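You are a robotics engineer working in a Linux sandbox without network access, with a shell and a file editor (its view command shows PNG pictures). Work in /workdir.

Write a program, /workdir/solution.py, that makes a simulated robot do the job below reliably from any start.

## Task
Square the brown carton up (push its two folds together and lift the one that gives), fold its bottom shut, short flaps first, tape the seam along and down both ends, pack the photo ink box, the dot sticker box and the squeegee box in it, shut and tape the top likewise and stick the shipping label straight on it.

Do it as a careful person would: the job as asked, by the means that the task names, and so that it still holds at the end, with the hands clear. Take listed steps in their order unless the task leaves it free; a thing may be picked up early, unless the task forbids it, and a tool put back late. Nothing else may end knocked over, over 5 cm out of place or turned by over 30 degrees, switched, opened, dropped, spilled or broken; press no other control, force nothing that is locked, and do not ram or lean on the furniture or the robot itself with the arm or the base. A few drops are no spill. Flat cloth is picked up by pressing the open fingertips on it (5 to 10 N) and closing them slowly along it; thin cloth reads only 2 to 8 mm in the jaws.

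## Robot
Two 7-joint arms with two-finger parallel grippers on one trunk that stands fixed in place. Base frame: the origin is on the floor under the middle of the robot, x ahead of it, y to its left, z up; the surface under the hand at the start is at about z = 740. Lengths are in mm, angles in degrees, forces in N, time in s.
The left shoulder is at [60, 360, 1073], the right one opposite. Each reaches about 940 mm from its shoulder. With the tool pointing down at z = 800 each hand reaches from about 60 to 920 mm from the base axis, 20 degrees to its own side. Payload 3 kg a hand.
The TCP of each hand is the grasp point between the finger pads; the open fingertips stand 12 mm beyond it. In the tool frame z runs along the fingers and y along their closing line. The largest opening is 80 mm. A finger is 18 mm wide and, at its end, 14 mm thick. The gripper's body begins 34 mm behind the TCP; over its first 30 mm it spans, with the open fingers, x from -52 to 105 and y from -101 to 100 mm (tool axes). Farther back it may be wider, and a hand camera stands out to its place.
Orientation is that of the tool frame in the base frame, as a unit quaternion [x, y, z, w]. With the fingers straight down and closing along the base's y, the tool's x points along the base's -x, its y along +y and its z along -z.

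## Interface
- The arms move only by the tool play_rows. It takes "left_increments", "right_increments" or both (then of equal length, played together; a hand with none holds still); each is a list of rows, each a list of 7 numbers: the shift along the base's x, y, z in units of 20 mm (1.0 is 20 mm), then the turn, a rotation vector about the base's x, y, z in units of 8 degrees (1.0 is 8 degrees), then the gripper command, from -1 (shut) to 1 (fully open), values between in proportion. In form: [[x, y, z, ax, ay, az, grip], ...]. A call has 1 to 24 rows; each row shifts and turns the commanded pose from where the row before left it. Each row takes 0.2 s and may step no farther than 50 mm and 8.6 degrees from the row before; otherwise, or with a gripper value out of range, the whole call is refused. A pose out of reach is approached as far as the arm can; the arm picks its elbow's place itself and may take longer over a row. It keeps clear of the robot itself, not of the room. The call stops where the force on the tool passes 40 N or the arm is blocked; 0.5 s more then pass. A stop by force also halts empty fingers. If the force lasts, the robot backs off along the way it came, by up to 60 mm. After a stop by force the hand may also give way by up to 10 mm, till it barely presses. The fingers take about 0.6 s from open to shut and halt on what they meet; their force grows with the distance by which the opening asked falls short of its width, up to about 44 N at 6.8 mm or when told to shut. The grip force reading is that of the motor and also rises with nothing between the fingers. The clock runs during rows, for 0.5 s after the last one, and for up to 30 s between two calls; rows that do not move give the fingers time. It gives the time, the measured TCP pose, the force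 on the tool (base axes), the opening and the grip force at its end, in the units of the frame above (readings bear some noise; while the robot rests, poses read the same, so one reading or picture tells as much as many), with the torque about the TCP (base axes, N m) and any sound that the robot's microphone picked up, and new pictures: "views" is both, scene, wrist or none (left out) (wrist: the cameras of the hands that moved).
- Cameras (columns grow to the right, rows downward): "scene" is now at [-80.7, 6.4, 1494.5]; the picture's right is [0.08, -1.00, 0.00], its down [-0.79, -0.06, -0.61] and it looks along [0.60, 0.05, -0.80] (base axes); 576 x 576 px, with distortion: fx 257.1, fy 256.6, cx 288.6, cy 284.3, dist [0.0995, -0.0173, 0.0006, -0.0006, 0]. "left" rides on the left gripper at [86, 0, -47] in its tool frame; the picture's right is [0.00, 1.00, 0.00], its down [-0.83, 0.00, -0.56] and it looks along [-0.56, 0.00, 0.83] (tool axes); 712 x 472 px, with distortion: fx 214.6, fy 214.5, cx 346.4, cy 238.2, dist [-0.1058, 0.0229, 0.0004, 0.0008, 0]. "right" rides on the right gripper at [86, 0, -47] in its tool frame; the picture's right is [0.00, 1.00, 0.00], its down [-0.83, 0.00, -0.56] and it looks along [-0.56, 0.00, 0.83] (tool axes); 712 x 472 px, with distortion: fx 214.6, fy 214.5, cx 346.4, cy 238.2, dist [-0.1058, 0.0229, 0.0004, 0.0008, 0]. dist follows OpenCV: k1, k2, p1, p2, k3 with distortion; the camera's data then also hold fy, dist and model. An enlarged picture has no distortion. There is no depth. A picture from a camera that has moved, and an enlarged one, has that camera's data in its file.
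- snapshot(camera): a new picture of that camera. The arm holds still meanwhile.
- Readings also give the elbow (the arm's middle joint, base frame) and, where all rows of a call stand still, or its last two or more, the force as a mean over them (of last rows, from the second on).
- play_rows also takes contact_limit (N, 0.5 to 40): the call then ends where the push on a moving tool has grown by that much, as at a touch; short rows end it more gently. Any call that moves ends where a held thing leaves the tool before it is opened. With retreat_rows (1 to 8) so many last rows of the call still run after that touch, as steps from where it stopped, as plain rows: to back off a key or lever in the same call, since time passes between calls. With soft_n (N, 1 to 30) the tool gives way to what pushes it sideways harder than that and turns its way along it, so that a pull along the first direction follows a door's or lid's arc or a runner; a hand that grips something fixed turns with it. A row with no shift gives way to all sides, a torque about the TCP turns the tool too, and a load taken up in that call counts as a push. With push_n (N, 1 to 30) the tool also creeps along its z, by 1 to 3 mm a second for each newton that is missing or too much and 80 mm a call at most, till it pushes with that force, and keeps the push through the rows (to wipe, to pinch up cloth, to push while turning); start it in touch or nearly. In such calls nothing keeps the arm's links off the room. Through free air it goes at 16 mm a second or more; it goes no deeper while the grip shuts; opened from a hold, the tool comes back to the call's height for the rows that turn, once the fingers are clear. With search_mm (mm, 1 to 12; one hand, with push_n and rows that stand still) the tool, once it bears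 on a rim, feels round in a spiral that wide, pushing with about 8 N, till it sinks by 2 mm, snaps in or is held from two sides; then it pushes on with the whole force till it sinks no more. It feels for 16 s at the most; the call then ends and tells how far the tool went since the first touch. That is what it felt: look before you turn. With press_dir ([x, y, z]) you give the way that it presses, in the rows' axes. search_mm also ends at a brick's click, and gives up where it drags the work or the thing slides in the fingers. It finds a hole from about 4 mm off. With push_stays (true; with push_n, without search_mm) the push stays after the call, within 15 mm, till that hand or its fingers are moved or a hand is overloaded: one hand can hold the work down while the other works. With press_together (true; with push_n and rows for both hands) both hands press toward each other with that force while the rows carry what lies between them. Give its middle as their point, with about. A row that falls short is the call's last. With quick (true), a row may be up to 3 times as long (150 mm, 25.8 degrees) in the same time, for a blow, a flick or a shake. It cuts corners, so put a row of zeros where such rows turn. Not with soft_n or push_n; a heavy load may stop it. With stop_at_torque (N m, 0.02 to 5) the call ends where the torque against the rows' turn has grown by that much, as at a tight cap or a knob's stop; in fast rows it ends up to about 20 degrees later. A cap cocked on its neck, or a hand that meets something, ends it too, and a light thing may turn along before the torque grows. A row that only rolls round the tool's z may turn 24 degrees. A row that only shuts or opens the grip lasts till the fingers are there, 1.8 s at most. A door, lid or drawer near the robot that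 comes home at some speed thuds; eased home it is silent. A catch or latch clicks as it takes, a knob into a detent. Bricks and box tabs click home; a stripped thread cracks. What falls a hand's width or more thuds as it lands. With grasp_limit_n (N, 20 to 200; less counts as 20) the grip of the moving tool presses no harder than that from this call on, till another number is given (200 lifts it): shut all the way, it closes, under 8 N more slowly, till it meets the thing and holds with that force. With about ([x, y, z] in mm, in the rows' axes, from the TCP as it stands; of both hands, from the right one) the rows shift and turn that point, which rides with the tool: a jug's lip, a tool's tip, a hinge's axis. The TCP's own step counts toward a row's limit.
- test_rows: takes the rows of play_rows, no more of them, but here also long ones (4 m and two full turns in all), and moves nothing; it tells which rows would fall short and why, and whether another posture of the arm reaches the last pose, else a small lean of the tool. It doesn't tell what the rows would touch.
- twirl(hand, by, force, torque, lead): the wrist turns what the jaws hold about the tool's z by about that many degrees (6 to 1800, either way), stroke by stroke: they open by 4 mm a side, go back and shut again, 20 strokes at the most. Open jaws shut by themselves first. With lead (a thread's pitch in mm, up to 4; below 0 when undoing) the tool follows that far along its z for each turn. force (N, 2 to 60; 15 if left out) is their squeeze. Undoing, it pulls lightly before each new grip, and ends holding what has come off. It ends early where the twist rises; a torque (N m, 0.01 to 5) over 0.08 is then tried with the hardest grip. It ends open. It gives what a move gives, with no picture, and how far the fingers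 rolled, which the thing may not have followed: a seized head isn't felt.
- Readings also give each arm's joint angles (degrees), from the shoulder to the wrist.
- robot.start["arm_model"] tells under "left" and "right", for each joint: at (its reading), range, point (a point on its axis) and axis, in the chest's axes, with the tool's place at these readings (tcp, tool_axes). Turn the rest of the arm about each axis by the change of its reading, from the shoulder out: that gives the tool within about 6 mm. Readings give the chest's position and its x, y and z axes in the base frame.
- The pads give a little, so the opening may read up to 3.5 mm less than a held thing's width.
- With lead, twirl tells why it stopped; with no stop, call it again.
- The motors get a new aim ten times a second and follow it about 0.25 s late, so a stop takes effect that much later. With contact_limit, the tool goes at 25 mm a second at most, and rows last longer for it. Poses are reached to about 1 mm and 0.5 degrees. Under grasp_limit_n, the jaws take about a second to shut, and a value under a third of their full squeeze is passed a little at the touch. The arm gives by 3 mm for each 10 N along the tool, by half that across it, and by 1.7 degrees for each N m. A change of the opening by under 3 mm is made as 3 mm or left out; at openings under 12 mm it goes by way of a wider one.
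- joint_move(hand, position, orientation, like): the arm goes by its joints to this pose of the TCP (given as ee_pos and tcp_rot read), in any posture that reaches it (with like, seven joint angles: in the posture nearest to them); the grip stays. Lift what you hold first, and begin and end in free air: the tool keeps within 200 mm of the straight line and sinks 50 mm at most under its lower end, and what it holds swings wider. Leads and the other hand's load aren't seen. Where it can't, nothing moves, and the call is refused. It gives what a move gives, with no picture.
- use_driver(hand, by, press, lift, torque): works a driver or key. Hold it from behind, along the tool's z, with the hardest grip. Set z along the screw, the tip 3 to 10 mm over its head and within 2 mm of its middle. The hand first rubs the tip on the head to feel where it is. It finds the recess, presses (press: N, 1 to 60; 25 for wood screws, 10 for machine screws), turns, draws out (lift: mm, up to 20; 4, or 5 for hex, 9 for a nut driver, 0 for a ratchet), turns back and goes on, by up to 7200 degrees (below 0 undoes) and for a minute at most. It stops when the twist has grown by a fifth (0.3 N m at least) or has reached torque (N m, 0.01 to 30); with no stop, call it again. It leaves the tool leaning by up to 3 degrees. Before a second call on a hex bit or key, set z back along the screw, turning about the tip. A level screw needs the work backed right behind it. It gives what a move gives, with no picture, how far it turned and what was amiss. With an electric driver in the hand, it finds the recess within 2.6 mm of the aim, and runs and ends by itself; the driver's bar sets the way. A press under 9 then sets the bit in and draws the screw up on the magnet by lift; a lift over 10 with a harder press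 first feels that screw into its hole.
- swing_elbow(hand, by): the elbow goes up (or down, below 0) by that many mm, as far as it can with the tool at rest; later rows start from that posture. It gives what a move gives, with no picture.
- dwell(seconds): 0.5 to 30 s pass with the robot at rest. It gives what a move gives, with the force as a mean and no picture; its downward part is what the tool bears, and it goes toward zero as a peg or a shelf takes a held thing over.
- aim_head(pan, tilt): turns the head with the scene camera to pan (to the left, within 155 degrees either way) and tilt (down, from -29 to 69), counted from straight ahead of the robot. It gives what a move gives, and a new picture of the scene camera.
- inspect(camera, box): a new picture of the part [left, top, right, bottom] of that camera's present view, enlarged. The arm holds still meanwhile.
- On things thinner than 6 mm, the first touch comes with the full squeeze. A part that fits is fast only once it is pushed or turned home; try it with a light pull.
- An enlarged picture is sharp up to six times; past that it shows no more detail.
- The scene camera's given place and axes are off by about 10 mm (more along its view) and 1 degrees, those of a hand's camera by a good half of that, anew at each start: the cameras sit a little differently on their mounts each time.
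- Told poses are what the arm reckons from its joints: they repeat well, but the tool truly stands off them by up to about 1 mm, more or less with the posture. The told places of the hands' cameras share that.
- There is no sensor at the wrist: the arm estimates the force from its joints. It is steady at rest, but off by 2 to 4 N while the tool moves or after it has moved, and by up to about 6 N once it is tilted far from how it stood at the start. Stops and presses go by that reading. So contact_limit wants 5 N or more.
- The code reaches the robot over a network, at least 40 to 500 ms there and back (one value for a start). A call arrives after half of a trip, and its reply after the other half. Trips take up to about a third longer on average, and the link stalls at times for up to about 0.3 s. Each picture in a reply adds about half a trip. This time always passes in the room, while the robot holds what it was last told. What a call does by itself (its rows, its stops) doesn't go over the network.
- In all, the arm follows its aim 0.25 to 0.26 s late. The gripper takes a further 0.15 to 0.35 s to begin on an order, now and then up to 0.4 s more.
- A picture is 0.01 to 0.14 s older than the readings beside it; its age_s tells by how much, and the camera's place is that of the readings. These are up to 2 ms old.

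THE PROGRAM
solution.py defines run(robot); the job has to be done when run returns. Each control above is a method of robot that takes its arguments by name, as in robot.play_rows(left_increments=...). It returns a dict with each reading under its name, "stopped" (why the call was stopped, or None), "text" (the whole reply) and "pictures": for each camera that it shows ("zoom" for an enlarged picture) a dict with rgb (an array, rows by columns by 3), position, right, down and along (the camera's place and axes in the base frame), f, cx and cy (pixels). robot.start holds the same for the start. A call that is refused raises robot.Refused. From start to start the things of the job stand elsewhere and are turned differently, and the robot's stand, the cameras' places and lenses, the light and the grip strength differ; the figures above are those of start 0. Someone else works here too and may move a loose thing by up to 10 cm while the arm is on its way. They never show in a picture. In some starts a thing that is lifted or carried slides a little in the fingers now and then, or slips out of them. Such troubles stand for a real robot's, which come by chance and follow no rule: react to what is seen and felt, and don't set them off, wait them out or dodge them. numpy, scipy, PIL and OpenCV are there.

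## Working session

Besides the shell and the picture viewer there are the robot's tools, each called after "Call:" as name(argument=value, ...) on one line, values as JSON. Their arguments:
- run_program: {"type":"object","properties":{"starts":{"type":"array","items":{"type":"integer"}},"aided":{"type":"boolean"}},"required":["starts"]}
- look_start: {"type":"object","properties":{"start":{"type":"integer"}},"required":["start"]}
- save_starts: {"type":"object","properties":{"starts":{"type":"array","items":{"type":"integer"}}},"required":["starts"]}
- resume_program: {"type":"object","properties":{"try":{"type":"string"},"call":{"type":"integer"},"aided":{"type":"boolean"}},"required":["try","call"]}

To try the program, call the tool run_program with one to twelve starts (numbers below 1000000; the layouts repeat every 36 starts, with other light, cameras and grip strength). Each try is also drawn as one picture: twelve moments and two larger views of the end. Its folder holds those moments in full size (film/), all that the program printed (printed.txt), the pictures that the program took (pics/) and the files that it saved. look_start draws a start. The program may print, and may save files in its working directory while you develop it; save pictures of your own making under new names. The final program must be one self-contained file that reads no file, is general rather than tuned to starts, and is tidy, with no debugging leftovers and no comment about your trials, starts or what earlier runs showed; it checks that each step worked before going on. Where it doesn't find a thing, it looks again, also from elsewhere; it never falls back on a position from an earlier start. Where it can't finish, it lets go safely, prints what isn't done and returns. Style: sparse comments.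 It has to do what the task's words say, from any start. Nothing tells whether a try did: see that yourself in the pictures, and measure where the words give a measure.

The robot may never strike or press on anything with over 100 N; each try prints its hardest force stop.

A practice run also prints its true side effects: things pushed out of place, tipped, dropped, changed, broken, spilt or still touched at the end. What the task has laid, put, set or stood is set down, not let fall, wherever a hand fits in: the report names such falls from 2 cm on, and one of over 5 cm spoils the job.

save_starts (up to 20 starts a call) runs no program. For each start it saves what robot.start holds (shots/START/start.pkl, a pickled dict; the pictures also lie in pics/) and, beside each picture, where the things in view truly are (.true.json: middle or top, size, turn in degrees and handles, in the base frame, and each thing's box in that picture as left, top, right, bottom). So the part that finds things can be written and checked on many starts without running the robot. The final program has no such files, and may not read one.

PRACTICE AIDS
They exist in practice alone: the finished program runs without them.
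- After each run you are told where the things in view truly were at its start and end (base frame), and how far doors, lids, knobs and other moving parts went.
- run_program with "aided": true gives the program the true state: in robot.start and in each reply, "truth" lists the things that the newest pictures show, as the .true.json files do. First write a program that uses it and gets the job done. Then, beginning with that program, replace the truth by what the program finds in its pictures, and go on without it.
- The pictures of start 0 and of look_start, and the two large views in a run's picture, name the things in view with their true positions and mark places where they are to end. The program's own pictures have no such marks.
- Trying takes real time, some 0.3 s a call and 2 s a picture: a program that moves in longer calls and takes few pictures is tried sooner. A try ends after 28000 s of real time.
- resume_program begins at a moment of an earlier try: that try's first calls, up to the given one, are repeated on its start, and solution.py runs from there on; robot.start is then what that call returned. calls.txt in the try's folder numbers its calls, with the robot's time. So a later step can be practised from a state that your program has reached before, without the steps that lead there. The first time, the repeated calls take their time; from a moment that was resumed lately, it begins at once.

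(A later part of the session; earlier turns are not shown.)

Call:
run_program(starts=[456,453,454,428,430,431,433,435,436,437,438,441])

```text
start 456: the program ran to its end; ended at 1018 s after 547 calls; force stops 0; side effects: none; picture: runs/094_start456/film.png
truly, at the start (base frame, mm): brown carton middle [627.0, -188.0, 742.0], turned -21.0 degrees; photo ink box middle [432.0, -26.0, 761.0], turned 31.0 degrees; brown carton inside top [610.0, -230.0, 818.0], turned -21.0 degrees; dot sticker box middle [569.0, 20.0, 759.0], turned 69.0 degrees; squeegee box middle [808.0, -34.0, 752.0], turned 112.0 degrees; shipping label middle [715.0, 92.0, 815.0], turned -43.0 degrees; label feeder middle [732.0, 111.0, 777.0], turned -43.0 degrees; brown carton left bottom flap middle [568.0, -256.0, 748.0], turned to 0.0 degrees (shut 90.0, open 0.0); brown carton front bottom flap middle [594.0, -271.0, 742.0], turned to 0.0 degrees (shut 90.0, open 0.0); brown carton back bottom flap middle [734.0, -325.0, 751.0], turned to 0.0 degrees (shut 90.0, open 0.0); brown carton left wall middle [599.0, -177.0, 748.0], turned to 2.0 degrees (shut 90.0, open 0.0); brown carton back wall middle [766.0, -243.0, 751.0], turned to 178.0 degrees (shut 90.0, open 0.0); brown carton left top flap middle [630.0, -98.0, 748.0], turned to 0.0 degrees (shut 90.0, open 0.0); brown carton front top flap middle [659.0, -105.0, 742.0], turned to 0.0 degrees (shut 90.0, open 0.0); light switch rocker middle [978.0, 271.0, 1193.0], turned to 7.0 degrees (shut -7.0, open 7.0); brown carton back top flap middle [799.0, -160.0, 751.0], turned to 0.0 degrees (shut 90.0, open 0.0)
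truly, at the end (base frame, mm): brown carton middle [732.0, -162.0, 792.0], turned -59.0 degrees; shipping label middle [638.0, -222.0, 845.0], turned -148.0 degrees; door lever middle [715.0, 589.0, 1021.0], turned to -0.0 degrees (shut 0.0, open 40.0); brown carton back top flap middle [636.0, -228.0, 843.0], turned to 90.2 degrees (shut 90.0, open 0.0); brown carton back wall middle [604.0, -247.0, 792.0], turned to 92.6 degrees (shut 90.0, open 0.0); brown carton right top flap middle [702.0, -265.0, 839.0], turned to 89.9 degrees (shut 90.0, open 0.0); brown carton right wall middle [723.0, -296.0, 792.0], turned to 87.4 degrees (shut 90.0, open 0.0); door middle [511.0, 793.0, 999.0], turned to 0.0 degrees (shut 0.0, open 100.0)
truly, parts that move: brown carton left bottom flap turns from 90 (shut) to 0 (open) degrees: 0 at the start, -3.2 to 121.1 on the way, 89.7 at the end; brown carton front bottom flap turns from 90 (shut) to 0 (open) degrees: 0 at the start, -3.8 to 90.3 on the way, 90 at the end; brown carton back bottom flap turns from 90 (shut) to 0 (open) degrees: 0 at the start, -1.8 to 90.3 on the way, 90 at the end; brown carton left wall turns from 90 (shut) to 0 (open) degrees: 2 at the start, 2 to 133.4 on the way, 87.4 at the end; brown carton back wall turns from 90 (shut) to 0 (open) degrees: 178 at the start, 46.6 to 178 on the way, 92.6 at the end; brown carton left top flap turns from 90 (shut) to 0 (open) degrees: 0 at the start, -119.8 to 125.6 on the way, 89.9 at the end; brown carton front top flap turns from 90 (shut) to 0 (open) degrees: 0 at the start, -121.7 to 90.3 on the way, 90.2 at the end; light switch rocker turns from -7 (shut) to 7 (open) degrees: 7 at the start, 7 to 7 on the way, 7 at the end
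The carton is packed, taped and labelled.

start 453: the program ran to its end; ended at 796 s after 567 calls; force stops 0; side effects: none; picture: runs/094_start453/film.png
truly, at the start (base frame, mm): brown carton middle [612.0, -200.0, 742.0], turned -19.0 degrees; photo ink box middle [406.0, -89.0, 761.0], turned -36.0 degrees; brown carton inside top [597.0, -242.0, 818.0], turned -19.0 degrees; dot sticker box middle [471.0, -14.0, 759.0], turned -93.0 degrees; squeegee box middle [762.0, 15.0, 752.0], turned -37.0 degrees; shipping label middle [567.0, 53.0, 815.0], turned -53.0 degrees; label feeder middle [587.0, 69.0, 777.0], turned -53.0 degrees; brown carton left top flap middle [612.0, -110.0, 748.0], turned to 0.0 degrees (shut 90.0, open 0.0); brown carton left bottom flap middle [556.0, -270.0, 748.0], turned to 0.0 degrees (shut 90.0, open 0.0); brown carton front top flap middle [642.0, -116.0, 742.0], turned to 0.0 degrees (shut 90.0, open 0.0); brown carton front bottom flap middle [583.0, -284.0, 742.0], turned to 0.0 degrees (shut 90.0, open 0.0); brown carton left wall middle [584.0, -190.0, 748.0], turned to 2.0 degrees (shut 90.0, open 0.0)
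truly, at the end (base frame, mm): brown carton middle [660.0, -180.0, 792.0], turned -65.0 degrees; shipping label middle [562.0, -232.0, 845.0], turned -154.0 degrees; door lever middle [679.0, 554.0, 1021.0], turned to -0.0 degrees (shut 0.0, open 40.0); brown carton right top flap middle [619.0, -278.0, 839.0], turned to 89.9 degrees (shut 90.0, open 0.0); brown carton back top flap middle [558.0, -234.0, 843.0], turned to 90.2 degrees (shut 90.0, open 0.0); brown carton right wall middle [637.0, -312.0, 792.0], turned to 87.4 degrees (shut 90.0, open 0.0); brown carton back wall middle [524.0, -250.0, 792.0], turned to 92.6 degrees (shut 90.0, open 0.0); door middle [475.0, 758.0, 999.0], turned to 0.0 degrees (shut 0.0, open 100.0); brown carton front top flap middle [626.0, -196.0, 843.0], turned to 90.2 degrees (shut 90.0, open 0.0); brown carton left top flap middle [565.0, -152.0, 839.0], turned to 89.9 degrees (shut 90.0, open 0.0)
truly, parts that move: brown carton left top flap turns from 90 (shut) to 0 (open) degrees: 0 at the start, -120.8 to 125 on the way, 89.9 at the end; brown carton left bottom flap turns from 90 (shut) to 0 (open) degrees: 0 at the start, -3.5 to 123 on the way, 89.7 at the end; brown carton front top flap turns from 90 (shut) to 0 (open) degrees: 0 at the start, -119.5 to 90.3 on the way, 90.2 at the end; brown carton front bottom flap turns from 90 (shut) to 0 (open) degrees: 0 at the start, -2.4 to 90.3 on the way, 90 at the end; brown carton left wall turns from 90 (shut) to 0 (open) degrees: 2 at the start, 2 to 133.4 on the way, 87.4 at the end; door lever turns from 0 (shut) to 40 (open) degrees: -0 at the start, -0 to -0 on the way, -0 at the end; door turns from 0 (shut) to 100 (open) degrees: 0 at the start, 0 to 0 on the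 way, 0 at the end; brown carton back bottom flap turns from 90 (shut) to 0 (open) degrees: 0 at the start, -1.8 to 90.3 on the way, 90 at the end
The carton is packed, taped and labelled.

start 454: the program ran to its end; ended at 961 s after 645 calls; force stops 0; side effects: none; picture: runs/094_start454/film.png
truly, at the start (base frame, mm): brown carton middle [577.0, -193.0, 742.0], turned -13.0 degrees; photo ink box middle [391.0, -97.0, 761.0], turned 136.0 degrees; brown carton inside top [567.0, -237.0, 818.0], turned -13.0 degrees; dot sticker box middle [446.0, -31.0, 759.0], turned -55.0 degrees; squeegee box middle [671.0, 3.0, 752.0], turned -31.0 degrees; shipping label middle [515.0, 55.0, 815.0], turned -49.0 degrees; label feeder middle [534.0, 72.0, 777.0], turned -49.0 degrees; brown carton left bottom flap middle [528.0, -269.0, 748.0], turned to 0.0 degrees (shut 90.0, open 0.0); brown carton front bottom flap middle [556.0, -280.0, 742.0], turned to 0.0 degrees (shut 90.0, open 0.0); brown carton back bottom flap middle [702.0, -315.0, 751.0], turned to 0.0 degrees (shut 90.0, open 0.0); brown carton left wall middle [548.0, -186.0, 748.0], turned to 2.0 degrees (shut 90.0, open 0.0); brown carton left top flap middle [567.0, -104.0, 748.0], turned to 0.0 degrees (shut 90.0, open 0.0); brown carton front top flap middle [598.0, -107.0, 742.0], turned to 0.0 degrees (shut 90.0, open 0.0); light switch rocker middle [872.0, 236.0, 1193.0], turned to 7.0 degrees (shut -7.0, open 7.0); brown carton back wall middle [723.0, -228.0, 751.0], turned to 178.0 degrees (shut 90.0, open 0.0); carton leaflet middle [924.0, 13.0, 873.0], turned -41.0 degrees
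truly, at the end (base frame, mm): brown carton middle [612.0, -208.0, 792.0], turned -68.0 degrees; shipping label middle [510.0, -256.0, 845.0], turned -158.0 degrees; door lever middle [609.0, 554.0, 1021.0], turned to -0.0 degrees (shut 0.0, open 40.0); brown carton right top flap middle [566.0, -304.0, 839.0], turned to 89.9 degrees (shut 90.0, open 0.0); brown carton right wall middle [582.0, -338.0, 792.0], turned to 87.4 degrees (shut 90.0, open 0.0); brown carton back top flap middle [508.0, -256.0, 843.0], turned to 90.2 degrees (shut 90.0, open 0.0); brown carton back wall middle [472.0, -270.0, 792.0], turned to 92.6 degrees (shut 90.0, open 0.0); brown carton front top flap middle [577.0, -222.0, 843.0], turned to 90.2 degrees (shut 90.0, open 0.0); door middle [404.0, 758.0, 999.0], turned to 0.0 degrees (shut 0.0, open 100.0); brown carton left top flap middle [518.0, -175.0, 839.0], turned to 89.9 degrees (shut 90.0, open 0.0)
truly, parts that move: brown carton left bottom flap turns from 90 (shut) to 0 (open) degrees: 0 at the start, -4.1 to 126.3 on the way, 89.7 at the end; brown carton front bottom flap turns from 90 (shut) to 0 (open) degrees: 0 at the start, -2.8 to 90.3 on the way, 90 at the end; brown carton back bottom flap turns from 90 (shut) to 0 (open) degrees: 0 at the start, -1.9 to 90.3 on the way, 90 at the end; brown carton left wall turns from 90 (shut) to 0 (open) degrees: 2 at the start, 2 to 133.5 on the way, 87.4 at the end; brown carton left top flap turns from 90 (shut) to 0 (open) degrees: 0 at the start, -120.8 to 126.8 on the way, 89.9 at the end; brown carton front top flap turns from 90 (shut) to 0 (open) degrees: 0 at the start, -121.2 to 90.3 on the way, 90.2 at the end; light switch rocker turns from -7 (shut) to 7 (open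) degrees: 7 at the start, 7 to 7 on the way, 7 at the end; brown carton back wall turns from 90 (shut) to 0 (open) degrees: 178 at the start, 46.5 to 178 on the way, 92.6 at the end
Trying to square the carton up: stopped in row 5 (left hand): the held thing left the tool; the commanded pose is now the measured one
Trying to square the carton up: stopped in row 4 (left hand): the held thing left the tool; the commanded pose is now the measured one
Trying to pack the photo ink box: it found no way there; nothing moved
The carton is packed, taped and labelled.

start 428: the program ran to its end; ended at 997 s after 586 calls; force stops 0; side effects: none; picture: runs/094_start428/film.png
truly, at the start (base frame, mm): brown carton middle [629.0, -244.0, 742.0], turned -63.0 degrees; photo ink box middle [434.0, -94.0, 761.0], turned -57.0 degrees; brown carton inside top [589.0, -265.0, 819.0], turned -63.0 degrees; dot sticker box middle [543.0, -47.0, 759.0], turned -68.0 degrees; squeegee box middle [811.0, -106.0, 752.0], turned -145.0 degrees; shipping label middle [627.0, 28.0, 815.0], turned -38.0 degrees; label feeder middle [643.0, 49.0, 777.0], turned -38.0 degrees; brown carton back bottom flap middle [618.0, -418.0, 751.0], turned to 0.0 degrees (shut 90.0, open 0.0); light switch rocker middle [908.0, 200.0, 1193.0], turned to 7.0 degrees (shut -7.0, open 7.0); brown carton left top flap middle [690.0, -179.0, 748.0], turned to 0.0 degrees (shut 90.0, open 0.0); carton leaflet middle [929.0, 27.0, 873.0], turned -43.0 degrees; brown carton front bottom flap middle [549.0, -285.0, 742.0], turned to -0.0 degrees (shut 90.0, open 0.0); brown carton left bottom flap middle [539.0, -256.0, 748.0], turned to 0.0 degrees (shut 90.0, open 0.0); brown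 carton left wall middle [615.0, -218.0, 748.0], turned to 2.0 degrees (shut 90.0, open 0.0); brown carton back wall middle [697.0, -378.0, 751.0], turned to 178.0 degrees (shut 90.0, open 0.0); brown carton front top flap middle [708.0, -204.0, 742.0], turned to -0.0 degrees (shut 90.0, open 0.0)
truly, at the end (base frame, mm): brown carton middle [671.0, -237.0, 792.0], turned -65.0 degrees; shipping label middle [573.0, -288.0, 845.0], turned -154.0 degrees; door lever middle [644.0, 519.0, 1021.0], turned to -0.0 degrees (shut 0.0, open 40.0); brown carton right top flap middle [630.0, -335.0, 839.0], turned to 89.9 degrees (shut 90.0, open 0.0); brown carton back top flap middle [569.0, -290.0, 843.0], turned to 90.2 degrees (shut 90.0, open 0.0); brown carton back wall middle [534.0, -306.0, 792.0], turned to 92.6 degrees (shut 90.0, open 0.0); brown carton right wall middle [647.0, -369.0, 792.0], turned to 87.4 degrees (shut 90.0, open 0.0); door middle [440.0, 723.0, 999.0], turned to 0.0 degrees (shut 0.0, open 100.0); brown carton front top flap middle [637.0, -252.0, 843.0], turned to 90.2 degrees (shut 90.0, open 0.0); brown carton left top flap middle [576.0, -208.0, 839.0], turned to 89.9 degrees (shut 90.0, open 0.0); brown carton left wall middle [558.0, -174.0, 792.0], turned to 87.4 degrees (shut 90.0, open 0.0)
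truly, parts that move: brown carton back bottom flap turns from 90 (shut) to 0 (open) degrees: 0 at the start, -1.9 to 90.3 on the way, 90 at the end; light switch rocker turns from -7 (shut) to 7 (open) degrees: 7 at the start, 7 to 7 on the way, 7 at the end; brown carton left top flap turns from 90 (shut) to 0 (open) degrees: 0 at the start, -120.6 to 127 on the way, 89.9 at the end; brown carton front bottom flap turns from 90 (shut) to 0 (open) degrees: -0 at the start, -3.1 to 90.3 on the way, 90 at the end; brown carton left bottom flap turns from 90 (shut) to 0 (open) degrees: 0 at the start, -2.8 to 120.5 on the way, 89.7 at the end; brown carton left wall turns from 90 (shut) to 0 (open) degrees: 2 at the start, 2 to 133.3 on the way, 87.4 at the end; brown carton back wall turns from 90 (shut) to 0 (open) degrees: 178 at the start, 46.7 to 178 on the way, 92.6 at the end; brown carton front top flap turns from 90 (shut) to 0 (open) degrees: -0 at the start, -121.3 to 90.3 on the way, 90.2 at the end
Trying to pack the squeegee box: stopped in row 5 (right hand): the held thing left the tool; the commanded pose is now the measured one
The carton is packed, taped and labelled.

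start 430: the program ran to its end; ended at 799 s after 564 calls; force stops 0; side effects: none; picture: runs/094_start430/film.png
truly, at the start (base frame, mm): brown carton middle [616.0, -167.0, 742.0], turned -65.0 degrees; photo ink box middle [431.0, -51.0, 761.0], turned -148.0 degrees; brown carton inside top [576.0, -186.0, 818.0], turned -65.0 degrees; dot sticker box middle [540.0, 7.0, 759.0], turned 127.0 degrees; squeegee box middle [816.0, -87.0, 752.0], turned 84.0 degrees; shipping label middle [659.0, 50.0, 815.0], turned -42.0 degrees; label feeder middle [677.0, 70.0, 777.0], turned -42.0 degrees; brown carton front bottom flap middle [535.0, -204.0, 742.0], turned to 0.0 degrees (shut 90.0, open 0.0); brown carton left bottom flap middle [526.0, -175.0, 748.0], turned to 0.0 degrees (shut 90.0, open 0.0); brown carton back bottom flap middle [598.0, -340.0, 751.0], turned to 0.0 degrees (shut 90.0, open 0.0); brown carton left wall middle [604.0, -140.0, 748.0], turned to 2.0 degrees (shut 90.0, open 0.0); brown carton left top flap middle [681.0, -105.0, 748.0], turned to 0.0 degrees (shut 90.0, open 0.0); brown carton back wall middle [678.0, -304.0, 751.0], turned to 178.0 degrees (shut 90.0, open 0.0); brown carton front top flap middle [697.0, -130.0, 742.0], turned to 0.0 degrees (shut 90.0, open 0.0); brown carton back top flap middle [759.0, -267.0, 751.0], turned to 0.0 degrees (shut 90.0, open 0.0); light switch rocker middle [943.0, 236.0, 1193.0], turned to 7.0 degrees (shut -7.0, open 7.0)
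truly, at the end (base frame, mm): brown carton middle [717.0, -186.0, 792.0], turned -63.0 degrees; shipping label middle [622.0, -242.0, 845.0], turned -152.0 degrees; door lever middle [679.0, 554.0, 1021.0], turned to -0.0 degrees (shut 0.0, open 40.0); brown carton back top flap middle [617.0, -245.0, 843.0], turned to 90.2 degrees (shut 90.0, open 0.0); brown carton right top flap middle [680.0, -286.0, 839.0], turned to 89.9 degrees (shut 90.0, open 0.0); brown carton back wall middle [583.0, -262.0, 792.0], turned to 92.6 degrees (shut 90.0, open 0.0); brown carton right wall middle [699.0, -319.0, 792.0], turned to 87.4 degrees (shut 90.0, open 0.0); door middle [475.0, 758.0, 999.0], turned to 0.0 degrees (shut 0.0, open 100.0); brown carton front top flap middle [683.0, -203.0, 843.0], turned to 90.2 degrees (shut 90.0, open 0.0); brown carton left top flap middle [620.0, -162.0, 839.0], turned to 89.9 degrees (shut 90.0, open 0.0)
truly, parts that move: brown carton front bottom flap turns from 90 (shut) to 0 (open) degrees: 0 at the start, -2.8 to 90.3 on the way, 90 at the end; brown carton left bottom flap turns from 90 (shut) to 0 (open) degrees: 0 at the start, -3.2 to 121.9 on the way, 89.7 at the end; brown carton back bottom flap turns from 90 (shut) to 0 (open) degrees: 0 at the start, -1.8 to 90.3 on the way, 90 at the end; brown carton left wall turns from 90 (shut) to 0 (open) degrees: 2 at the start, 2 to 133.3 on the way, 87.4 at the end; brown carton left top flap turns from 90 (shut) to 0 (open) degrees: 0 at the start, -122.1 to 125.7 on the way, 89.9 at the end; brown carton back wall turns from 90 (shut) to 0 (open) degrees: 178 at the start, 46.7 to 178 on the way, 92.6 at the end; brown carton front top flap turns from 90 (shut) to 0 (open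) degrees: 0 at the start, -121.1 to 90.3 on the way, 90.2 at the end; brown carton back top flap turns from 90 (shut) to 0 (open) degrees: 0 at the start, -116.1 to 90.3 on the way, 90.2 at the end
The carton is packed, taped and labelled.

start 431: the program ran to its end; ended at 445 s after 283 calls; force stops 0; side effects: order gun on the floor; picture: runs/094_start431/film.png
truly, at the start (base frame, mm): brown carton middle [577.0, -63.0, 742.0], turned -22.0 degrees; photo ink box middle [331.0, 43.0, 761.0], turned -90.0 degrees; brown carton inside top [560.0, -104.0, 818.0], turned -22.0 degrees; dot sticker box middle [476.0, 154.0, 759.0], turned 85.0 degrees; squeegee box middle [658.0, 134.0, 752.0], turned -54.0 degrees; shipping label middle [545.0, 268.0, 815.0], turned -45.0 degrees; label feeder middle [563.0, 287.0, 777.0], turned -45.0 degrees; brown carton back bottom flap middle [682.0, -202.0, 751.0], turned to 0.0 degrees (shut 90.0, open 0.0); brown carton front bottom flap middle [543.0, -145.0, 742.0], turned to 0.0 degrees (shut 90.0, open 0.0); brown carton left bottom flap middle [517.0, -130.0, 748.0], turned to 0.0 degrees (shut 90.0, open 0.0); brown carton back wall middle [715.0, -120.0, 751.0], turned to 178.0 degrees (shut 90.0, open 0.0); brown carton left wall middle [549.0, -51.0, 748.0], turned to 2.0 degrees (shut 90.0, open 0.0); brown carton left top flap middle [582.0, 27.0, 748.0], turned to 0.0 degrees (shut 90.0, open 0.0); brown carton front top flap middle [611.0, 19.0, 742.0], turned to 0.0 degrees (shut 90.0, open 0.0); brown carton back top flap middle [749.0, -38.0, 751.0], turned to 0.0 degrees (shut 90.0, open 0.0); red tape gun middle [874.0, -268.0, 769.0], turned 50.0 degrees
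truly, at the end (base frame, mm): brown carton middle [621.0, -252.0, 866.0], turned -22.0 degrees; photo ink box middle [331.0, 43.0, 761.0], turned -90.0 degrees; brown carton inside top [650.0, -181.0, 911.0], turned -22.0 degrees; dot sticker box middle [477.0, 154.0, 759.0], turned 85.0 degrees; squeegee box middle [658.0, 134.0, 752.0], turned -54.0 degrees; shipping label middle [545.0, 268.0, 815.0], turned -45.0 degrees; brown carton front bottom flap middle [636.0, -217.0, 917.0], turned to 90.3 degrees (shut 90.0, open 0.0); door lever middle [609.0, 695.0, 1021.0], turned to -0.0 degrees (shut 0.0, open 40.0); brown carton left bottom flap middle [589.0, -158.0, 913.0], turned to 90.0 degrees (shut 90.0, open 0.0); brown carton front top flap middle [621.0, -253.0, 778.0], turned to -1.1 degrees (shut 90.0, open 0.0); brown carton right bottom flap middle [718.0, -206.0, 913.0], turned to 90.0 degrees (shut 90.0, open 0.0); label feeder middle [563.0, 287.0, 777.0], turned -45.0 degrees; brown carton left wall middle [554.0, -142.0, 866.0], turned to 87.4 degrees (shut 90.0, open 0.0); brown carton back bottom flap middle [671.0, -148.0, 917.0], turned to 90.3 degrees (shut 90.0, open 0.0); brown carton right wall middle [752.0, -222.0, 866.0], turned to 87.4 degrees (shut 90.0, open 0.0)
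truly, parts that move: brown carton back bottom flap turns from 90 (shut) to 0 (open) degrees: 0 at the start, -1.8 to 90.3 on the way, 90.3 at the end; brown carton front bottom flap turns from 90 (shut) to 0 (open) degrees: 0 at the start, -1.9 to 90.3 on the way, 90.3 at the end; brown carton left bottom flap turns from 90 (shut) to 0 (open) degrees: 0 at the start, -3.6 to 123.5 on the way, 90 at the end; brown carton back wall turns from 90 (shut) to 0 (open) degrees: 178 at the start, 46.9 to 178 on the way, 92.6 at the end; brown carton left wall turns from 90 (shut) to 0 (open) degrees: 2 at the start, 2 to 133.1 on the way, 87.4 at the end; brown carton left top flap turns from 90 (shut) to 0 (open) degrees: 0 at the start, 0 to 0 on the way, 0 at the end; brown carton front top flap turns from 90 (shut) to 0 (open) degrees: 0 at the start, -1.5 to 1.5 on the way, -1.1 at the end; brown carton back top flap turns from 90 (shut) to 0 (open) degrees: 0 at the start, -0.1 to 3.6 on the way, 1.3 at the end
Trying to shut and tape the bottom: row 1 (row 1: joint 1, 5 at its end (1 is at the shoulder); short by 23.0 mm and 1.0 degrees)
Trying to shut and tape the bottom: row 2 (row 2: the arm would meet the other arm; short by 8.0 mm and 0.0 degrees)
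Trying to shut and tape the bottom: stopped (right hand): the held thing left the tool; the commanded pose is now the measured one
Trying to shut and tape the bottom: stopped (right hand): the held thing left the tool; the commanded pose is now the measured one
Trying to shut and tape the bottom: not in view: tape gun
Not done: shut and tape the bottom; turn the carton over; pack the photo ink box; pack the dot sticker box; pack the squeegee box; shut and tape the top; stick the label on; put the tape gun back

start 433: the program ran to its end; ended at 840 s after 599 calls; force stops 0; side effects: none; picture: runs/094_start433/film.png
truly, at the start (base frame, mm): brown carton middle [562.0, -244.0, 742.0], turned -45.0 degrees; photo ink box middle [346.0, -192.0, 761.0], turned -134.0 degrees; brown carton inside top [531.0, -275.0, 818.0], turned -45.0 degrees; dot sticker box middle [436.0, -50.0, 759.0], turned -100.0 degrees; squeegee box middle [716.0, -85.0, 752.0], turned 94.0 degrees; shipping label middle [548.0, 11.0, 815.0], turned -45.0 degrees; brown carton left bottom flap middle [481.0, -283.0, 748.0], turned to 0.0 degrees (shut 90.0, open 0.0); brown carton front bottom flap middle [499.0, -307.0, 742.0], turned to 0.0 degrees (shut 90.0, open 0.0); label feeder middle [566.0, 29.0, 777.0], turned -45.0 degrees; brown carton left wall middle [541.0, -223.0, 748.0], turned to 2.0 degrees (shut 90.0, open 0.0); brown carton back bottom flap middle [605.0, -413.0, 751.0], turned to 0.0 degrees (shut 90.0, open 0.0); brown carton back wall middle [668.0, -350.0, 751.0], turned to 178.0 degrees (shut 90.0, open 0.0); brown carton left top flap middle [601.0, -163.0, 748.0], turned to 0.0 degrees (shut 90.0, open 0.0); brown carton front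 top flap middle [625.0, -181.0, 742.0], turned to 0.0 degrees (shut 90.0, open 0.0)
truly, at the end (base frame, mm): brown carton middle [610.0, -219.0, 792.0], turned -68.0 degrees; shipping label middle [508.0, -265.0, 845.0], turned -158.0 degrees; door lever middle [609.0, 483.0, 1021.0], turned to -0.0 degrees (shut 0.0, open 40.0); brown carton right top flap middle [564.0, -315.0, 839.0], turned to 89.9 degrees (shut 90.0, open 0.0); brown carton right wall middle [580.0, -350.0, 792.0], turned to 87.4 degrees (shut 90.0, open 0.0); brown carton back top flap middle [505.0, -268.0, 843.0], turned to 90.2 degrees (shut 90.0, open 0.0); door middle [404.0, 687.0, 999.0], turned to 0.0 degrees (shut 0.0, open 100.0); brown carton back wall middle [470.0, -283.0, 792.0], turned to 92.6 degrees (shut 90.0, open 0.0); brown carton front top flap middle [574.0, -233.0, 843.0], turned to 90.2 degrees (shut 90.0, open 0.0); brown carton left top flap middle [515.0, -187.0, 839.0], turned to 89.9 degrees (shut 90.0, open 0.0)
truly, parts that move: brown carton left bottom flap turns from 90 (shut) to 0 (open) degrees: 0 at the start, -4.6 to 125.2 on the way, 89.7 at the end; brown carton front bottom flap turns from 90 (shut) to 0 (open) degrees: 0 at the start, -3 to 90.3 on the way, 90 at the end; brown carton left wall turns from 90 (shut) to 0 (open) degrees: 2 at the start, 2 to 132.9 on the way, 87.4 at the end; brown carton back bottom flap turns from 90 (shut) to 0 (open) degrees: 0 at the start, -1.8 to 90.3 on the way, 90 at the end; brown carton back wall turns from 90 (shut) to 0 (open) degrees: 178 at the start, 47.1 to 178 on the way, 92.6 at the end; brown carton left top flap turns from 90 (shut) to 0 (open) degrees: 0 at the start, -121.7 to 128.7 on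 the way, 89.9 at the end; brown carton front top flap turns from 90 (shut) to 0 (open) degrees: 0 at the start, -122.5 to 90.3 on the way, 90.2 at the end; door lever turns from 0 (shut) to 40 (open) degrees: -0 at the start, -0 to -0 on the way, -0 at the end
Trying to pack the squeegee box: stopped in row 6 (right hand): the held thing left the tool; the commanded pose is now the measured one
Trying to shut and tape the top: stopped in row 5 (right hand): the held thing left the tool; the commanded pose is now the measured one
The carton is packed, taped and labelled.

start 435: the program ran to its end; ended at 1029 s after 567 calls; force stops 0; side effects: none; picture: runs/094_start435/film.png
truly, at the start (base frame, mm): brown carton middle [618.0, -17.0, 742.0], turned -68.0 degrees; photo ink box middle [508.0, 138.0, 761.0], turned -166.0 degrees; brown carton inside top [577.0, -34.0, 818.0], turned -68.0 degrees; dot sticker box middle [474.0, 251.0, 759.0], turned -147.0 degrees; squeegee box middle [850.0, 36.0, 752.0], turned -173.0 degrees; shipping label middle [591.0, 281.0, 815.0], turned -30.0 degrees; brown carton back wall middle [675.0, -156.0, 751.0], turned to 178.0 degrees (shut 90.0, open 0.0); brown carton back bottom flap middle [593.0, -189.0, 751.0], turned to 0.0 degrees (shut 90.0, open 0.0); label feeder middle [604.0, 304.0, 777.0], turned -30.0 degrees; brown carton back top flap middle [757.0, -122.0, 751.0], turned to 0.0 degrees (shut 90.0, open 0.0); brown carton front bottom flap middle [536.0, -51.0, 742.0], turned to 0.0 degrees (shut 90.0, open 0.0); brown carton left wall middle [607.0, 11.0, 748.0], turned to 2.0 degrees (shut 90.0, open 0.0); brown carton left bottom flap middle [528.0, -21.0, 748.0], turned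 to 0.0 degrees (shut 90.0, open 0.0); brown carton front top flap middle [700.0, 17.0, 742.0], turned to 0.0 degrees (shut 90.0, open 0.0); brown carton left top flap middle [685.0, 43.0, 748.0], turned to 0.0 degrees (shut 90.0, open 0.0); red tape gun middle [910.0, -233.0, 769.0], turned 50.0 degrees
truly, at the end (base frame, mm): brown carton middle [665.0, 3.0, 792.0], turned -55.0 degrees; shipping label middle [575.0, -65.0, 845.0], turned -144.0 degrees; door lever middle [644.0, 731.0, 1021.0], turned to -0.0 degrees (shut 0.0, open 40.0); label feeder middle [604.0, 304.0, 777.0], turned -29.0 degrees
truly, parts that move: brown carton back wall turns from 90 (shut) to 0 (open) degrees: 178 at the start, 46.7 to 178 on the way, 92.6 at the end; brown carton back bottom flap turns from 90 (shut) to 0 (open) degrees: 0 at the start, -1.8 to 90.3 on the way, 90 at the end; brown carton back top flap turns from 90 (shut) to 0 (open) degrees: 0 at the start, -115.8 to 90.3 on the way, 90.2 at the end; brown carton front bottom flap turns from 90 (shut) to 0 (open) degrees: 0 at the start, -2.1 to 90.3 on the way, 90 at the end; brown carton left wall turns from 90 (shut) to 0 (open) degrees: 2 at the start, 2 to 133.3 on the way, 87.4 at the end; brown carton left bottom flap turns from 90 (shut) to 0 (open) degrees: 0 at the start, -2.7 to 122 on the way, 89.7 at the end; brown carton front top flap turns from 90 (shut) to 0 (open) degrees: 0 at the start, -121.8 to 90.3 on the way, 90.2 at the end; brown carton left top flap turns from 90 (shut) to 0 (open) degrees: 0 at the start, -122.2 to 123.6 on the way, 89.9 at the end
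Trying to pack the photo ink box: the photo ink box is not in the fingers
The carton is packed, taped and labelled.

start 436: the program ran to its end; ended at 813 s after 583 calls; force stops 0; side effects: none; picture: runs/094_start436/film.png
truly, at the start (base frame, mm): brown carton middle [587.0, -132.0, 742.0], turned -54.0 degrees; photo ink box middle [363.0, -42.0, 761.0], turned -38.0 degrees; brown carton inside top [551.0, -158.0, 819.0], turned -54.0 degrees; dot sticker box middle [506.0, 60.0, 759.0], turned 25.0 degrees; squeegee box middle [764.0, 16.0, 752.0], turned 126.0 degrees; shipping label middle [583.0, 117.0, 815.0], turned -45.0 degrees; label feeder middle [602.0, 135.0, 777.0], turned -45.0 degrees; brown carton back bottom flap middle [603.0, -306.0, 751.0], turned to 0.0 degrees (shut 90.0, open 0.0); brown carton front bottom flap middle [515.0, -184.0, 742.0], turned to -0.0 degrees (shut 90.0, open 0.0); brown carton left bottom flap middle [501.0, -158.0, 748.0], turned to 0.0 degrees (shut 90.0, open 0.0); brown carton back wall middle [675.0, -254.0, 751.0], turned to 178.0 degrees (shut 90.0, open 0.0); brown carton left wall middle [570.0, -108.0, 748.0], turned to 2.0 degrees (shut 90.0, open 0.0); door lever middle [644.0, 589.0, 1021.0], turned to -0.0 degrees (shut 0.0, open 40.0); brown carton back top flap middle [747.0, -202.0, 751.0], turned to 0.0 degrees (shut 90.0, open 0.0); brown carton left top flap middle [639.0, -58.0, 748.0], turned to 0.0 degrees (shut 90.0, open 0.0); brown carton front top flap middle [659.0, -80.0, 742.0], turned to -0.0 degrees (shut 90.0, open 0.0)
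truly, at the end (base frame, mm): brown carton middle [665.0, -138.0, 792.0], turned -60.0 degrees; shipping label middle [570.0, -199.0, 845.0], turned -150.0 degrees; door lever middle [644.0, 589.0, 1021.0], turned to -0.0 degrees (shut 0.0, open 40.0); brown carton right top flap middle [632.0, -239.0, 839.0], turned to 89.9 degrees (shut 90.0, open 0.0); brown carton back top flap middle [568.0, -201.0, 843.0], turned to 90.2 degrees (shut 90.0, open 0.0); brown carton right wall middle [652.0, -272.0, 792.0], turned to 87.4 degrees (shut 90.0, open 0.0); brown carton back wall middle [535.0, -220.0, 792.0], turned to 92.6 degrees (shut 90.0, open 0.0); door middle [440.0, 793.0, 999.0], turned to 0.0 degrees (shut 0.0, open 100.0)
truly, parts that move: brown carton back bottom flap turns from 90 (shut) to 0 (open) degrees: 0 at the start, -1.8 to 90.3 on the way, 90 at the end; brown carton front bottom flap turns from 90 (shut) to 0 (open) degrees: -0 at the start, -2.9 to 90.3 on the way, 90 at the end; brown carton left bottom flap turns from 90 (shut) to 0 (open) degrees: 0 at the start, -3 to 122.9 on the way, 89.7 at the end; brown carton back wall turns from 90 (shut) to 0 (open) degrees: 178 at the start, 46.6 to 178 on the way, 92.6 at the end; brown carton left wall turns from 90 (shut) to 0 (open) degrees: 2 at the start, 2 to 133.4 on the way, 87.4 at the end; door lever turns from 0 (shut) to 40 (open) degrees: -0 at the start, -0 to -0 on the way, -0 at the end; brown carton back top flap turns from 90 (shut) to 0 (open) degrees: 0 at the start, -116 to 90.3 on the way, 90.2 at the end; brown carton left top flap turns from 90 (shut) to 0 (open) degrees: 0 at the start, -119.8 to 127 on the way, 89.9 at the end
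Trying to shut and tape the top: stopped in row 5 (right hand): the held thing left the tool; the commanded pose is now the measured one
The carton is packed, taped and labelled.

start 437: the program ran to its end; ended at 988 s after 521 calls; force stops 0; side effects: none; picture: runs/094_start437/film.png
truly, at the start (base frame, mm): brown carton middle [563.0, -90.0, 742.0], turned -42.0 degrees; photo ink box middle [356.0, -49.0, 761.0], turned 55.0 degrees; brown carton inside top [533.0, -124.0, 818.0], turned -42.0 degrees; dot sticker box middle [460.0, 61.0, 759.0], turned -20.0 degrees; squeegee box middle [743.0, -20.0, 752.0], turned -47.0 degrees; shipping label middle [567.0, 115.0, 815.0], turned -36.0 degrees; label feeder middle [583.0, 136.0, 777.0], turned -36.0 degrees; brown carton left top flap middle [598.0, -7.0, 748.0], turned to 0.0 degrees (shut 90.0, open 0.0); brown carton front top flap middle [623.0, -25.0, 742.0], turned to 0.0 degrees (shut 90.0, open 0.0); brown carton front bottom flap middle [504.0, -156.0, 742.0], turned to 0.0 degrees (shut 90.0, open 0.0); brown carton left bottom flap middle [484.0, -133.0, 748.0], turned to 0.0 degrees (shut 90.0, open 0.0); light switch rocker middle [872.0, 236.0, 1193.0], turned to 7.0 degrees (shut -7.0, open 7.0); brown carton back bottom flap middle [615.0, -257.0, 751.0], turned to 0.0 degrees (shut 90.0, open 0.0); brown carton left wall middle [541.0, -70.0, 748.0], turned to 2.0 degrees (shut 90.0, open 0.0); carton leaflet middle [908.0, 34.0, 873.0], turned -41.0 degrees; brown carton back wall middle [674.0, -191.0, 751.0], turned to 178.0 degrees (shut 90.0, open 0.0)
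truly, at the end (base frame, mm): brown carton middle [637.0, -181.0, 792.0], turned -67.0 degrees; shipping label middle [534.0, -233.0, 845.0], turned -156.0 degrees; door lever middle [609.0, 554.0, 1021.0], turned to -0.0 degrees (shut 0.0, open 40.0); brown carton right top flap middle [593.0, -278.0, 839.0], turned to 89.9 degrees (shut 90.0, open 0.0); brown carton right wall middle [609.0, -313.0, 792.0], turned to 87.4 degrees (shut 90.0, open 0.0); brown carton back top flap middle [533.0, -233.0, 843.0], turned to 90.2 degrees (shut 90.0, open 0.0); brown carton back wall middle [498.0, -248.0, 792.0], turned to 92.6 degrees (shut 90.0, open 0.0); door middle [404.0, 758.0, 999.0], turned to 0.0 degrees (shut 0.0, open 100.0); brown carton front top flap middle [601.0, -196.0, 843.0], turned to 90.2 degrees (shut 90.0, open 0.0); brown carton left top flap middle [542.0, -151.0, 839.0], turned to 89.9 degrees (shut 90.0, open 0.0)
truly, parts that move: brown carton left top flap turns from 90 (shut) to 0 (open) degrees: 0 at the start, -122.7 to 124.8 on the way, 89.9 at the end; brown carton front top flap turns from 90 (shut) to 0 (open) degrees: 0 at the start, -121.3 to 90.3 on the way, 90.2 at the end; brown carton front bottom flap turns from 90 (shut) to 0 (open) degrees: 0 at the start, -2.7 to 90.3 on the way, 90 at the end; brown carton left bottom flap turns from 90 (shut) to 0 (open) degrees: 0 at the start, -3 to 125.7 on the way, 89.7 at the end; light switch rocker turns from -7 (shut) to 7 (open) degrees: 7 at the start, 7 to 7 on the way, 7 at the end; brown carton back bottom flap turns from 90 (shut) to 0 (open) degrees: 0 at the start, -1.8 to 90.3 on the way, 90 at the end; brown carton left wall turns from 90 (shut) to 0 (open) degrees: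 2 at the start, 2 to 133.3 on the way, 87.4 at the end; brown carton back wall turns from 90 (shut) to 0 (open) degrees: 178 at the start, 46.7 to 178 on the way, 92.6 at the end
The carton is packed, taped and labelled.

start 438: the program ran to its end; ended at 835 s after 526 calls; force stops 1, the hardest at 40 N; side effects: order gun on the floor; picture: runs/094_start438/film.png
truly, at the start (base frame, mm): brown carton middle [604.0, -95.0, 742.0], turned -44.0 degrees; photo ink box middle [432.0, 16.0, 761.0], turned 93.0 degrees; brown carton inside top [573.0, -127.0, 819.0], turned -44.0 degrees; dot sticker box middle [552.0, 124.0, 759.0], turned 172.0 degrees; squeegee box middle [866.0, 18.0, 752.0], turned -105.0 degrees; shipping label middle [649.0, 204.0, 815.0], turned -60.0 degrees; label feeder middle [671.0, 217.0, 777.0], turned -60.0 degrees; brown carton back bottom flap middle [650.0, -263.0, 751.0], turned to 0.0 degrees (shut 90.0, open 0.0); brown carton left top flap middle [642.0, -13.0, 748.0], turned to 0.0 degrees (shut 90.0, open 0.0); brown carton front bottom flap middle [542.0, -159.0, 742.0], turned to -0.0 degrees (shut 90.0, open 0.0); brown carton left bottom flap middle [523.0, -135.0, 748.0], turned to 0.0 degrees (shut 90.0, open 0.0); brown carton back wall middle [712.0, -200.0, 751.0], turned to 178.0 degrees (shut 90.0, open 0.0); brown carton front top flap middle [666.0, -31.0, 742.0], turned to -0.0 degrees (shut 90.0, open 0.0); brown carton left wall middle [583.0, -74.0, 748.0], turned to 2.0 degrees (shut 90.0, open 0.0); brown carton back top flap middle [774.0, -136.0, 751.0], turned to 0.0 degrees (shut 90.0, open 0.0)
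truly, at the end (base frame, mm): brown carton middle [729.0, -61.0, 792.0], turned -54.0 degrees; squeegee box middle [669.0, -108.0, 793.0], turned -144.0 degrees; shipping label middle [649.0, 204.0, 815.0], turned -60.0 degrees; door lever middle [715.0, 660.0, 1021.0], turned to -0.0 degrees (shut 0.0, open 40.0); brown carton back top flap middle [630.0, -141.0, 871.0], turned to 42.5 degrees (shut 90.0, open 0.0)
truly, parts that move: brown carton back bottom flap turns from 90 (shut) to 0 (open) degrees: 0 at the start, -1.9 to 90.3 on the way, 90 at the end; brown carton left top flap turns from 90 (shut) to 0 (open) degrees: 0 at the start, -121.9 to 125.2 on the way, 88.5 at the end; brown carton front bottom flap turns from 90 (shut) to 0 (open) degrees: -0 at the start, -3 to 90.3 on the way, 90 at the end; brown carton left bottom flap turns from 90 (shut) to 0 (open) degrees: 0 at the start, -4.9 to 123.5 on the way, 89.7 at the end; brown carton back wall turns from 90 (shut) to 0 (open) degrees: 178 at the start, 46.5 to 178 on the way, 92.6 at the end; brown carton front top flap turns from 90 (shut) to 0 (open) degrees: -0 at the start, -121.3 to 90.3 on the way, 41.3 at the end; brown carton left wall turns from 90 (shut) to 0 (open) degrees: 2 at the start, 2 to 133.5 on the way, 87.4 at the end; brown carton back top flap turns from 90 (shut) to 0 (open) degrees: 0 at the start, -118.2 to 90.3 on the way, 42.5 at the end
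Trying to shut and tape the top: stopped (left hand): the force on the tool passed its limit at 40 N (the readings are from after the stop); the commanded pose is now the measured one
Trying to shut and tape the top: not in view: tape gun
Trying to shut and tape the top: not in view: tape gun
Trying to shut and tape the top: not in view: tape gun
Trying to shut and tape the top: not in view: tape gun
Not done: shut and tape the top; stick the label on; put the tape gun back

start 441: the program ran to its end; ended at 811 s after 578 calls; force stops 0; side effects: none; picture: runs/094_start441/film.png
truly, at the start (base frame, mm): brown carton middle [657.0, -140.0, 742.0], turned -48.0 degrees; photo ink box middle [499.0, -35.0, 761.0], turned -75.0 degrees; brown carton inside top [623.0, -169.0, 818.0], turned -48.0 degrees; dot sticker box middle [592.0, 29.0, 759.0], turned 93.0 degrees; squeegee box middle [781.0, 81.0, 752.0], turned 50.0 degrees; shipping label middle [646.0, 117.0, 815.0], turned -41.0 degrees; brown carton back bottom flap middle [690.0, -311.0, 751.0], turned to 0.0 degrees (shut 90.0, open 0.0); label feeder middle [663.0, 137.0, 777.0], turned -41.0 degrees; brown carton front bottom flap middle [590.0, -199.0, 742.0], turned to 0.0 degrees (shut 90.0, open 0.0); brown carton left bottom flap middle [573.0, -174.0, 748.0], turned to 0.0 degrees (shut 90.0, open 0.0); brown carton back wall middle [756.0, -252.0, 751.0], turned to 178.0 degrees (shut 90.0, open 0.0); brown carton left wall middle [637.0, -117.0, 748.0], turned to 2.0 degrees (shut 90.0, open 0.0); brown carton back top flap middle [823.0, -193.0, 751.0], turned to 0.0 degrees (shut 90.0, open 0.0); brown carton front top flap middle [723.0, -81.0, 742.0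], turned to 0.0 degrees (shut 90.0, open 0.0); brown carton left top flap middle [700.0, -61.0, 748.0], turned to 0.0 degrees (shut 90.0, open 0.0)
truly, at the end (base frame, mm): brown carton middle [715.0, -113.0, 792.0], turned -58.0 degrees; shipping label middle [626.0, -178.0, 845.0], turned -148.0 degrees; brown carton back top flap middle [621.0, -180.0, 843.0], turned to 90.2 degrees (shut 90.0, open 0.0); door lever middle [750.0, 625.0, 1021.0], turned to -0.0 degrees (shut 0.0, open 40.0); brown carton right top flap middle [688.0, -215.0, 839.0], turned to 89.9 degrees (shut 90.0, open 0.0); brown carton back wall middle [589.0, -200.0, 792.0], turned to 92.6 degrees (shut 90.0, open 0.0); brown carton right wall middle [709.0, -247.0, 792.0], turned to 87.4 degrees (shut 90.0, open 0.0)
truly, parts that move: brown carton back bottom flap turns from 90 (shut) to 0 (open) degrees: 0 at the start, -1.8 to 90.3 on the way, 90 at the end; brown carton front bottom flap turns from 90 (shut) to 0 (open) degrees: 0 at the start, -1.6 to 90.3 on the way, 90 at the end; brown carton left bottom flap turns from 90 (shut) to 0 (open) degrees: 0 at the start, -3.9 to 121.5 on the way, 89.7 at the end; brown carton back wall turns from 90 (shut) to 0 (open) degrees: 178 at the start, 47 to 178 on the way, 92.6 at the end; brown carton left wall turns from 90 (shut) to 0 (open) degrees: 2 at the start, 2 to 133 on the way, 87.4 at the end; brown carton back top flap turns from 90 (shut) to 0 (open) degrees: 0 at the start, -116.7 to 90.3 on the way, 90.2 at the end; brown carton front top flap turns from 90 (shut) to 0 (open) degrees: 0 at the start, -121.4 to 90.3 on the way, 90.2 at the end; brown carton left top flap turns from 90 (shut) to 0 (open) degrees: 0 at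 the start, -120.7 to 125.9 on the way, 89.9 at the end
The carton is packed, taped and labelled.
```

```bash
cd /workdir && head -c 600 runs/094_start431/calls.txt; echo ...; grep -n "" runs/094_start431/calls.txt | sed -n '150,283p' | grep -v "inspect\|snapshot\|aim_head" | cut -c1-230; ls runs/094_start431 runs/094_start431/film
```

```text
1 3.2 s play_rows
2 4.0 s play_rows
3 4.1 s inspect
4 4.4 s inspect
5 4.6 s snapshot
6 4.8 s snapshot
7 8.8 s play_rows
8 9.6 s play_rows
9 9.8 s snapshot
10 13.6 s play_rows
11 14.4 s play_rows
12 14.5 s snapshot
13 18.7 s play_rows
14 19.5 s play_rows
15 19.6 s snapshot
16 23.5 s play_rows
17 24.3 s play_rows
18 24.4 s snapshot
19 36.7 s play_rows
20 36.8 s inspect
21 37.1 s snapshot
22 37.3 s snapshot
23 38.9 s play_rows
24 39.0 s inspect
25 39.2 s snapshot
26 39.4 s snapshot
27 41.6 s play_rows
28 44.7 s play_rows
29 45.9 s play_rows
30 46.0 s inspect
31 46.2 s snapshot
32 46.5 s snapshot
...
150:150 219.7 s play_rows
154:154 221.8 s play_rows
155:155 223.4 s play_rows
156:156 226.4 s play_rows
157:157 228.8 s play_rows
158:158 230.0 s play_rows
159:159 231.0 s play_rows
160:160 232.6 s play_rows
161:161 233.4 s play_rows
162:162 235.6 s play_rows
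163:163 238.6 s joint_move
164:164 240.2 s joint_move
165:165 242.9 s joint_move
166:166 246.8 s joint_move
167:167 247.7 s play_rows
168:168 249.5 s play_rows
169:169 251.1 s play_rows
170:170 253.5 s play_rows
171:171 256.1 s play_rows
172:172 257.7 s play_rows
173:173 259.7 s play_rows
174:174 261.7 s play_rows
175:175 263.9 s play_rows
176:176 265.2 s joint_move
177:177 268.3 s joint_move
178:178 270.9 s play_rows
179:179 273.0 s play_rows
184:184 280.3 s joint_move
185:185 284.0 s play_rows
189:189 286.9 s play_rows
190:190 289.9 s play_rows
191:191 290.7 s play_rows
192:192 293.1 s play_rows
196:196 295.3 s play_rows
197:197 298.5 s play_rows
201:201 301.1 s play_rows
202:202 302.3 s play_rows
203:203 303.9 s play_rows
204:204 305.8 s play_rows
211:211 310.5 s play_rows
215:215 313.2 s play_rows
219:219 315.3 s play_rows
220:220 317.1 s play_rows
221:221 319.0 s play_rows
222:222 321.6 s play_rows
223:223 324.4 s play_rows
224:224 327.7 s joint_move
225:225 329.8 s joint_move
226:226 332.4 s joint_move
227:227 333.6 s play_rows
231:231 335.7 s play_rows
232:232 337.3 s play_rows
233:233 340.1 s play_rows
234:234 342.5 s play_rows
235:235 343.7 s play_rows
236:236 345.7 s play_rows
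237:237 346.9 s play_rows
238:238 348.5 s play_rows
239:239 350.3 s play_rows
240:240 354.5 s play_rows
241:241 356.9 s play_rows
242:242 358.0 s play_rows
243:243 359.2 s play_rows
244:244 361.8 s play_rows
245:245 363.4 s play_rows
246:246 365.4 s play_rows
247:247 366.2 s play_rows
248:248 368.3 s play_rows
249:249 371.8 s joint_move
250:250 373.1 s joint_move
251:251 373.9 s play_rows
252:252 375.5 s play_rows
253:253 377.7 s play_rows
254:254 379.0 s play_rows
255:255 381.6 s joint_move
256:256 382.4 s play_rows
257:257 383.2 s play_rows
258:258 388.3 s play_rows
259:259 389.1 s play_rows
264:264 400.1 s play_rows
265:265 400.9 s play_rows
267:267 408.5 s play_rows
268:268 409.4 s play_rows
270:270 418.6 s play_rows
271:271 419.4 s play_rows
273:273 430.1 s play_rows
274:274 430.9 s play_rows
276:276 439.3 s play_rows
277:277 440.1 s play_rows
278:278 443.8 s play_rows
279:279 444.6 s play_rows
runs/094_start431:
calls.txt
film
film.png
pics
printed.txt
solution.py

runs/094_start431/film:
00_0s.png
01_37s.png
02_57s.png
03_80s.png
04_100s.png
05_132s.png
06_158s.png
07_203s.png
08_239s.png
09_299s.png
10_350s.png
11_445s.png
```

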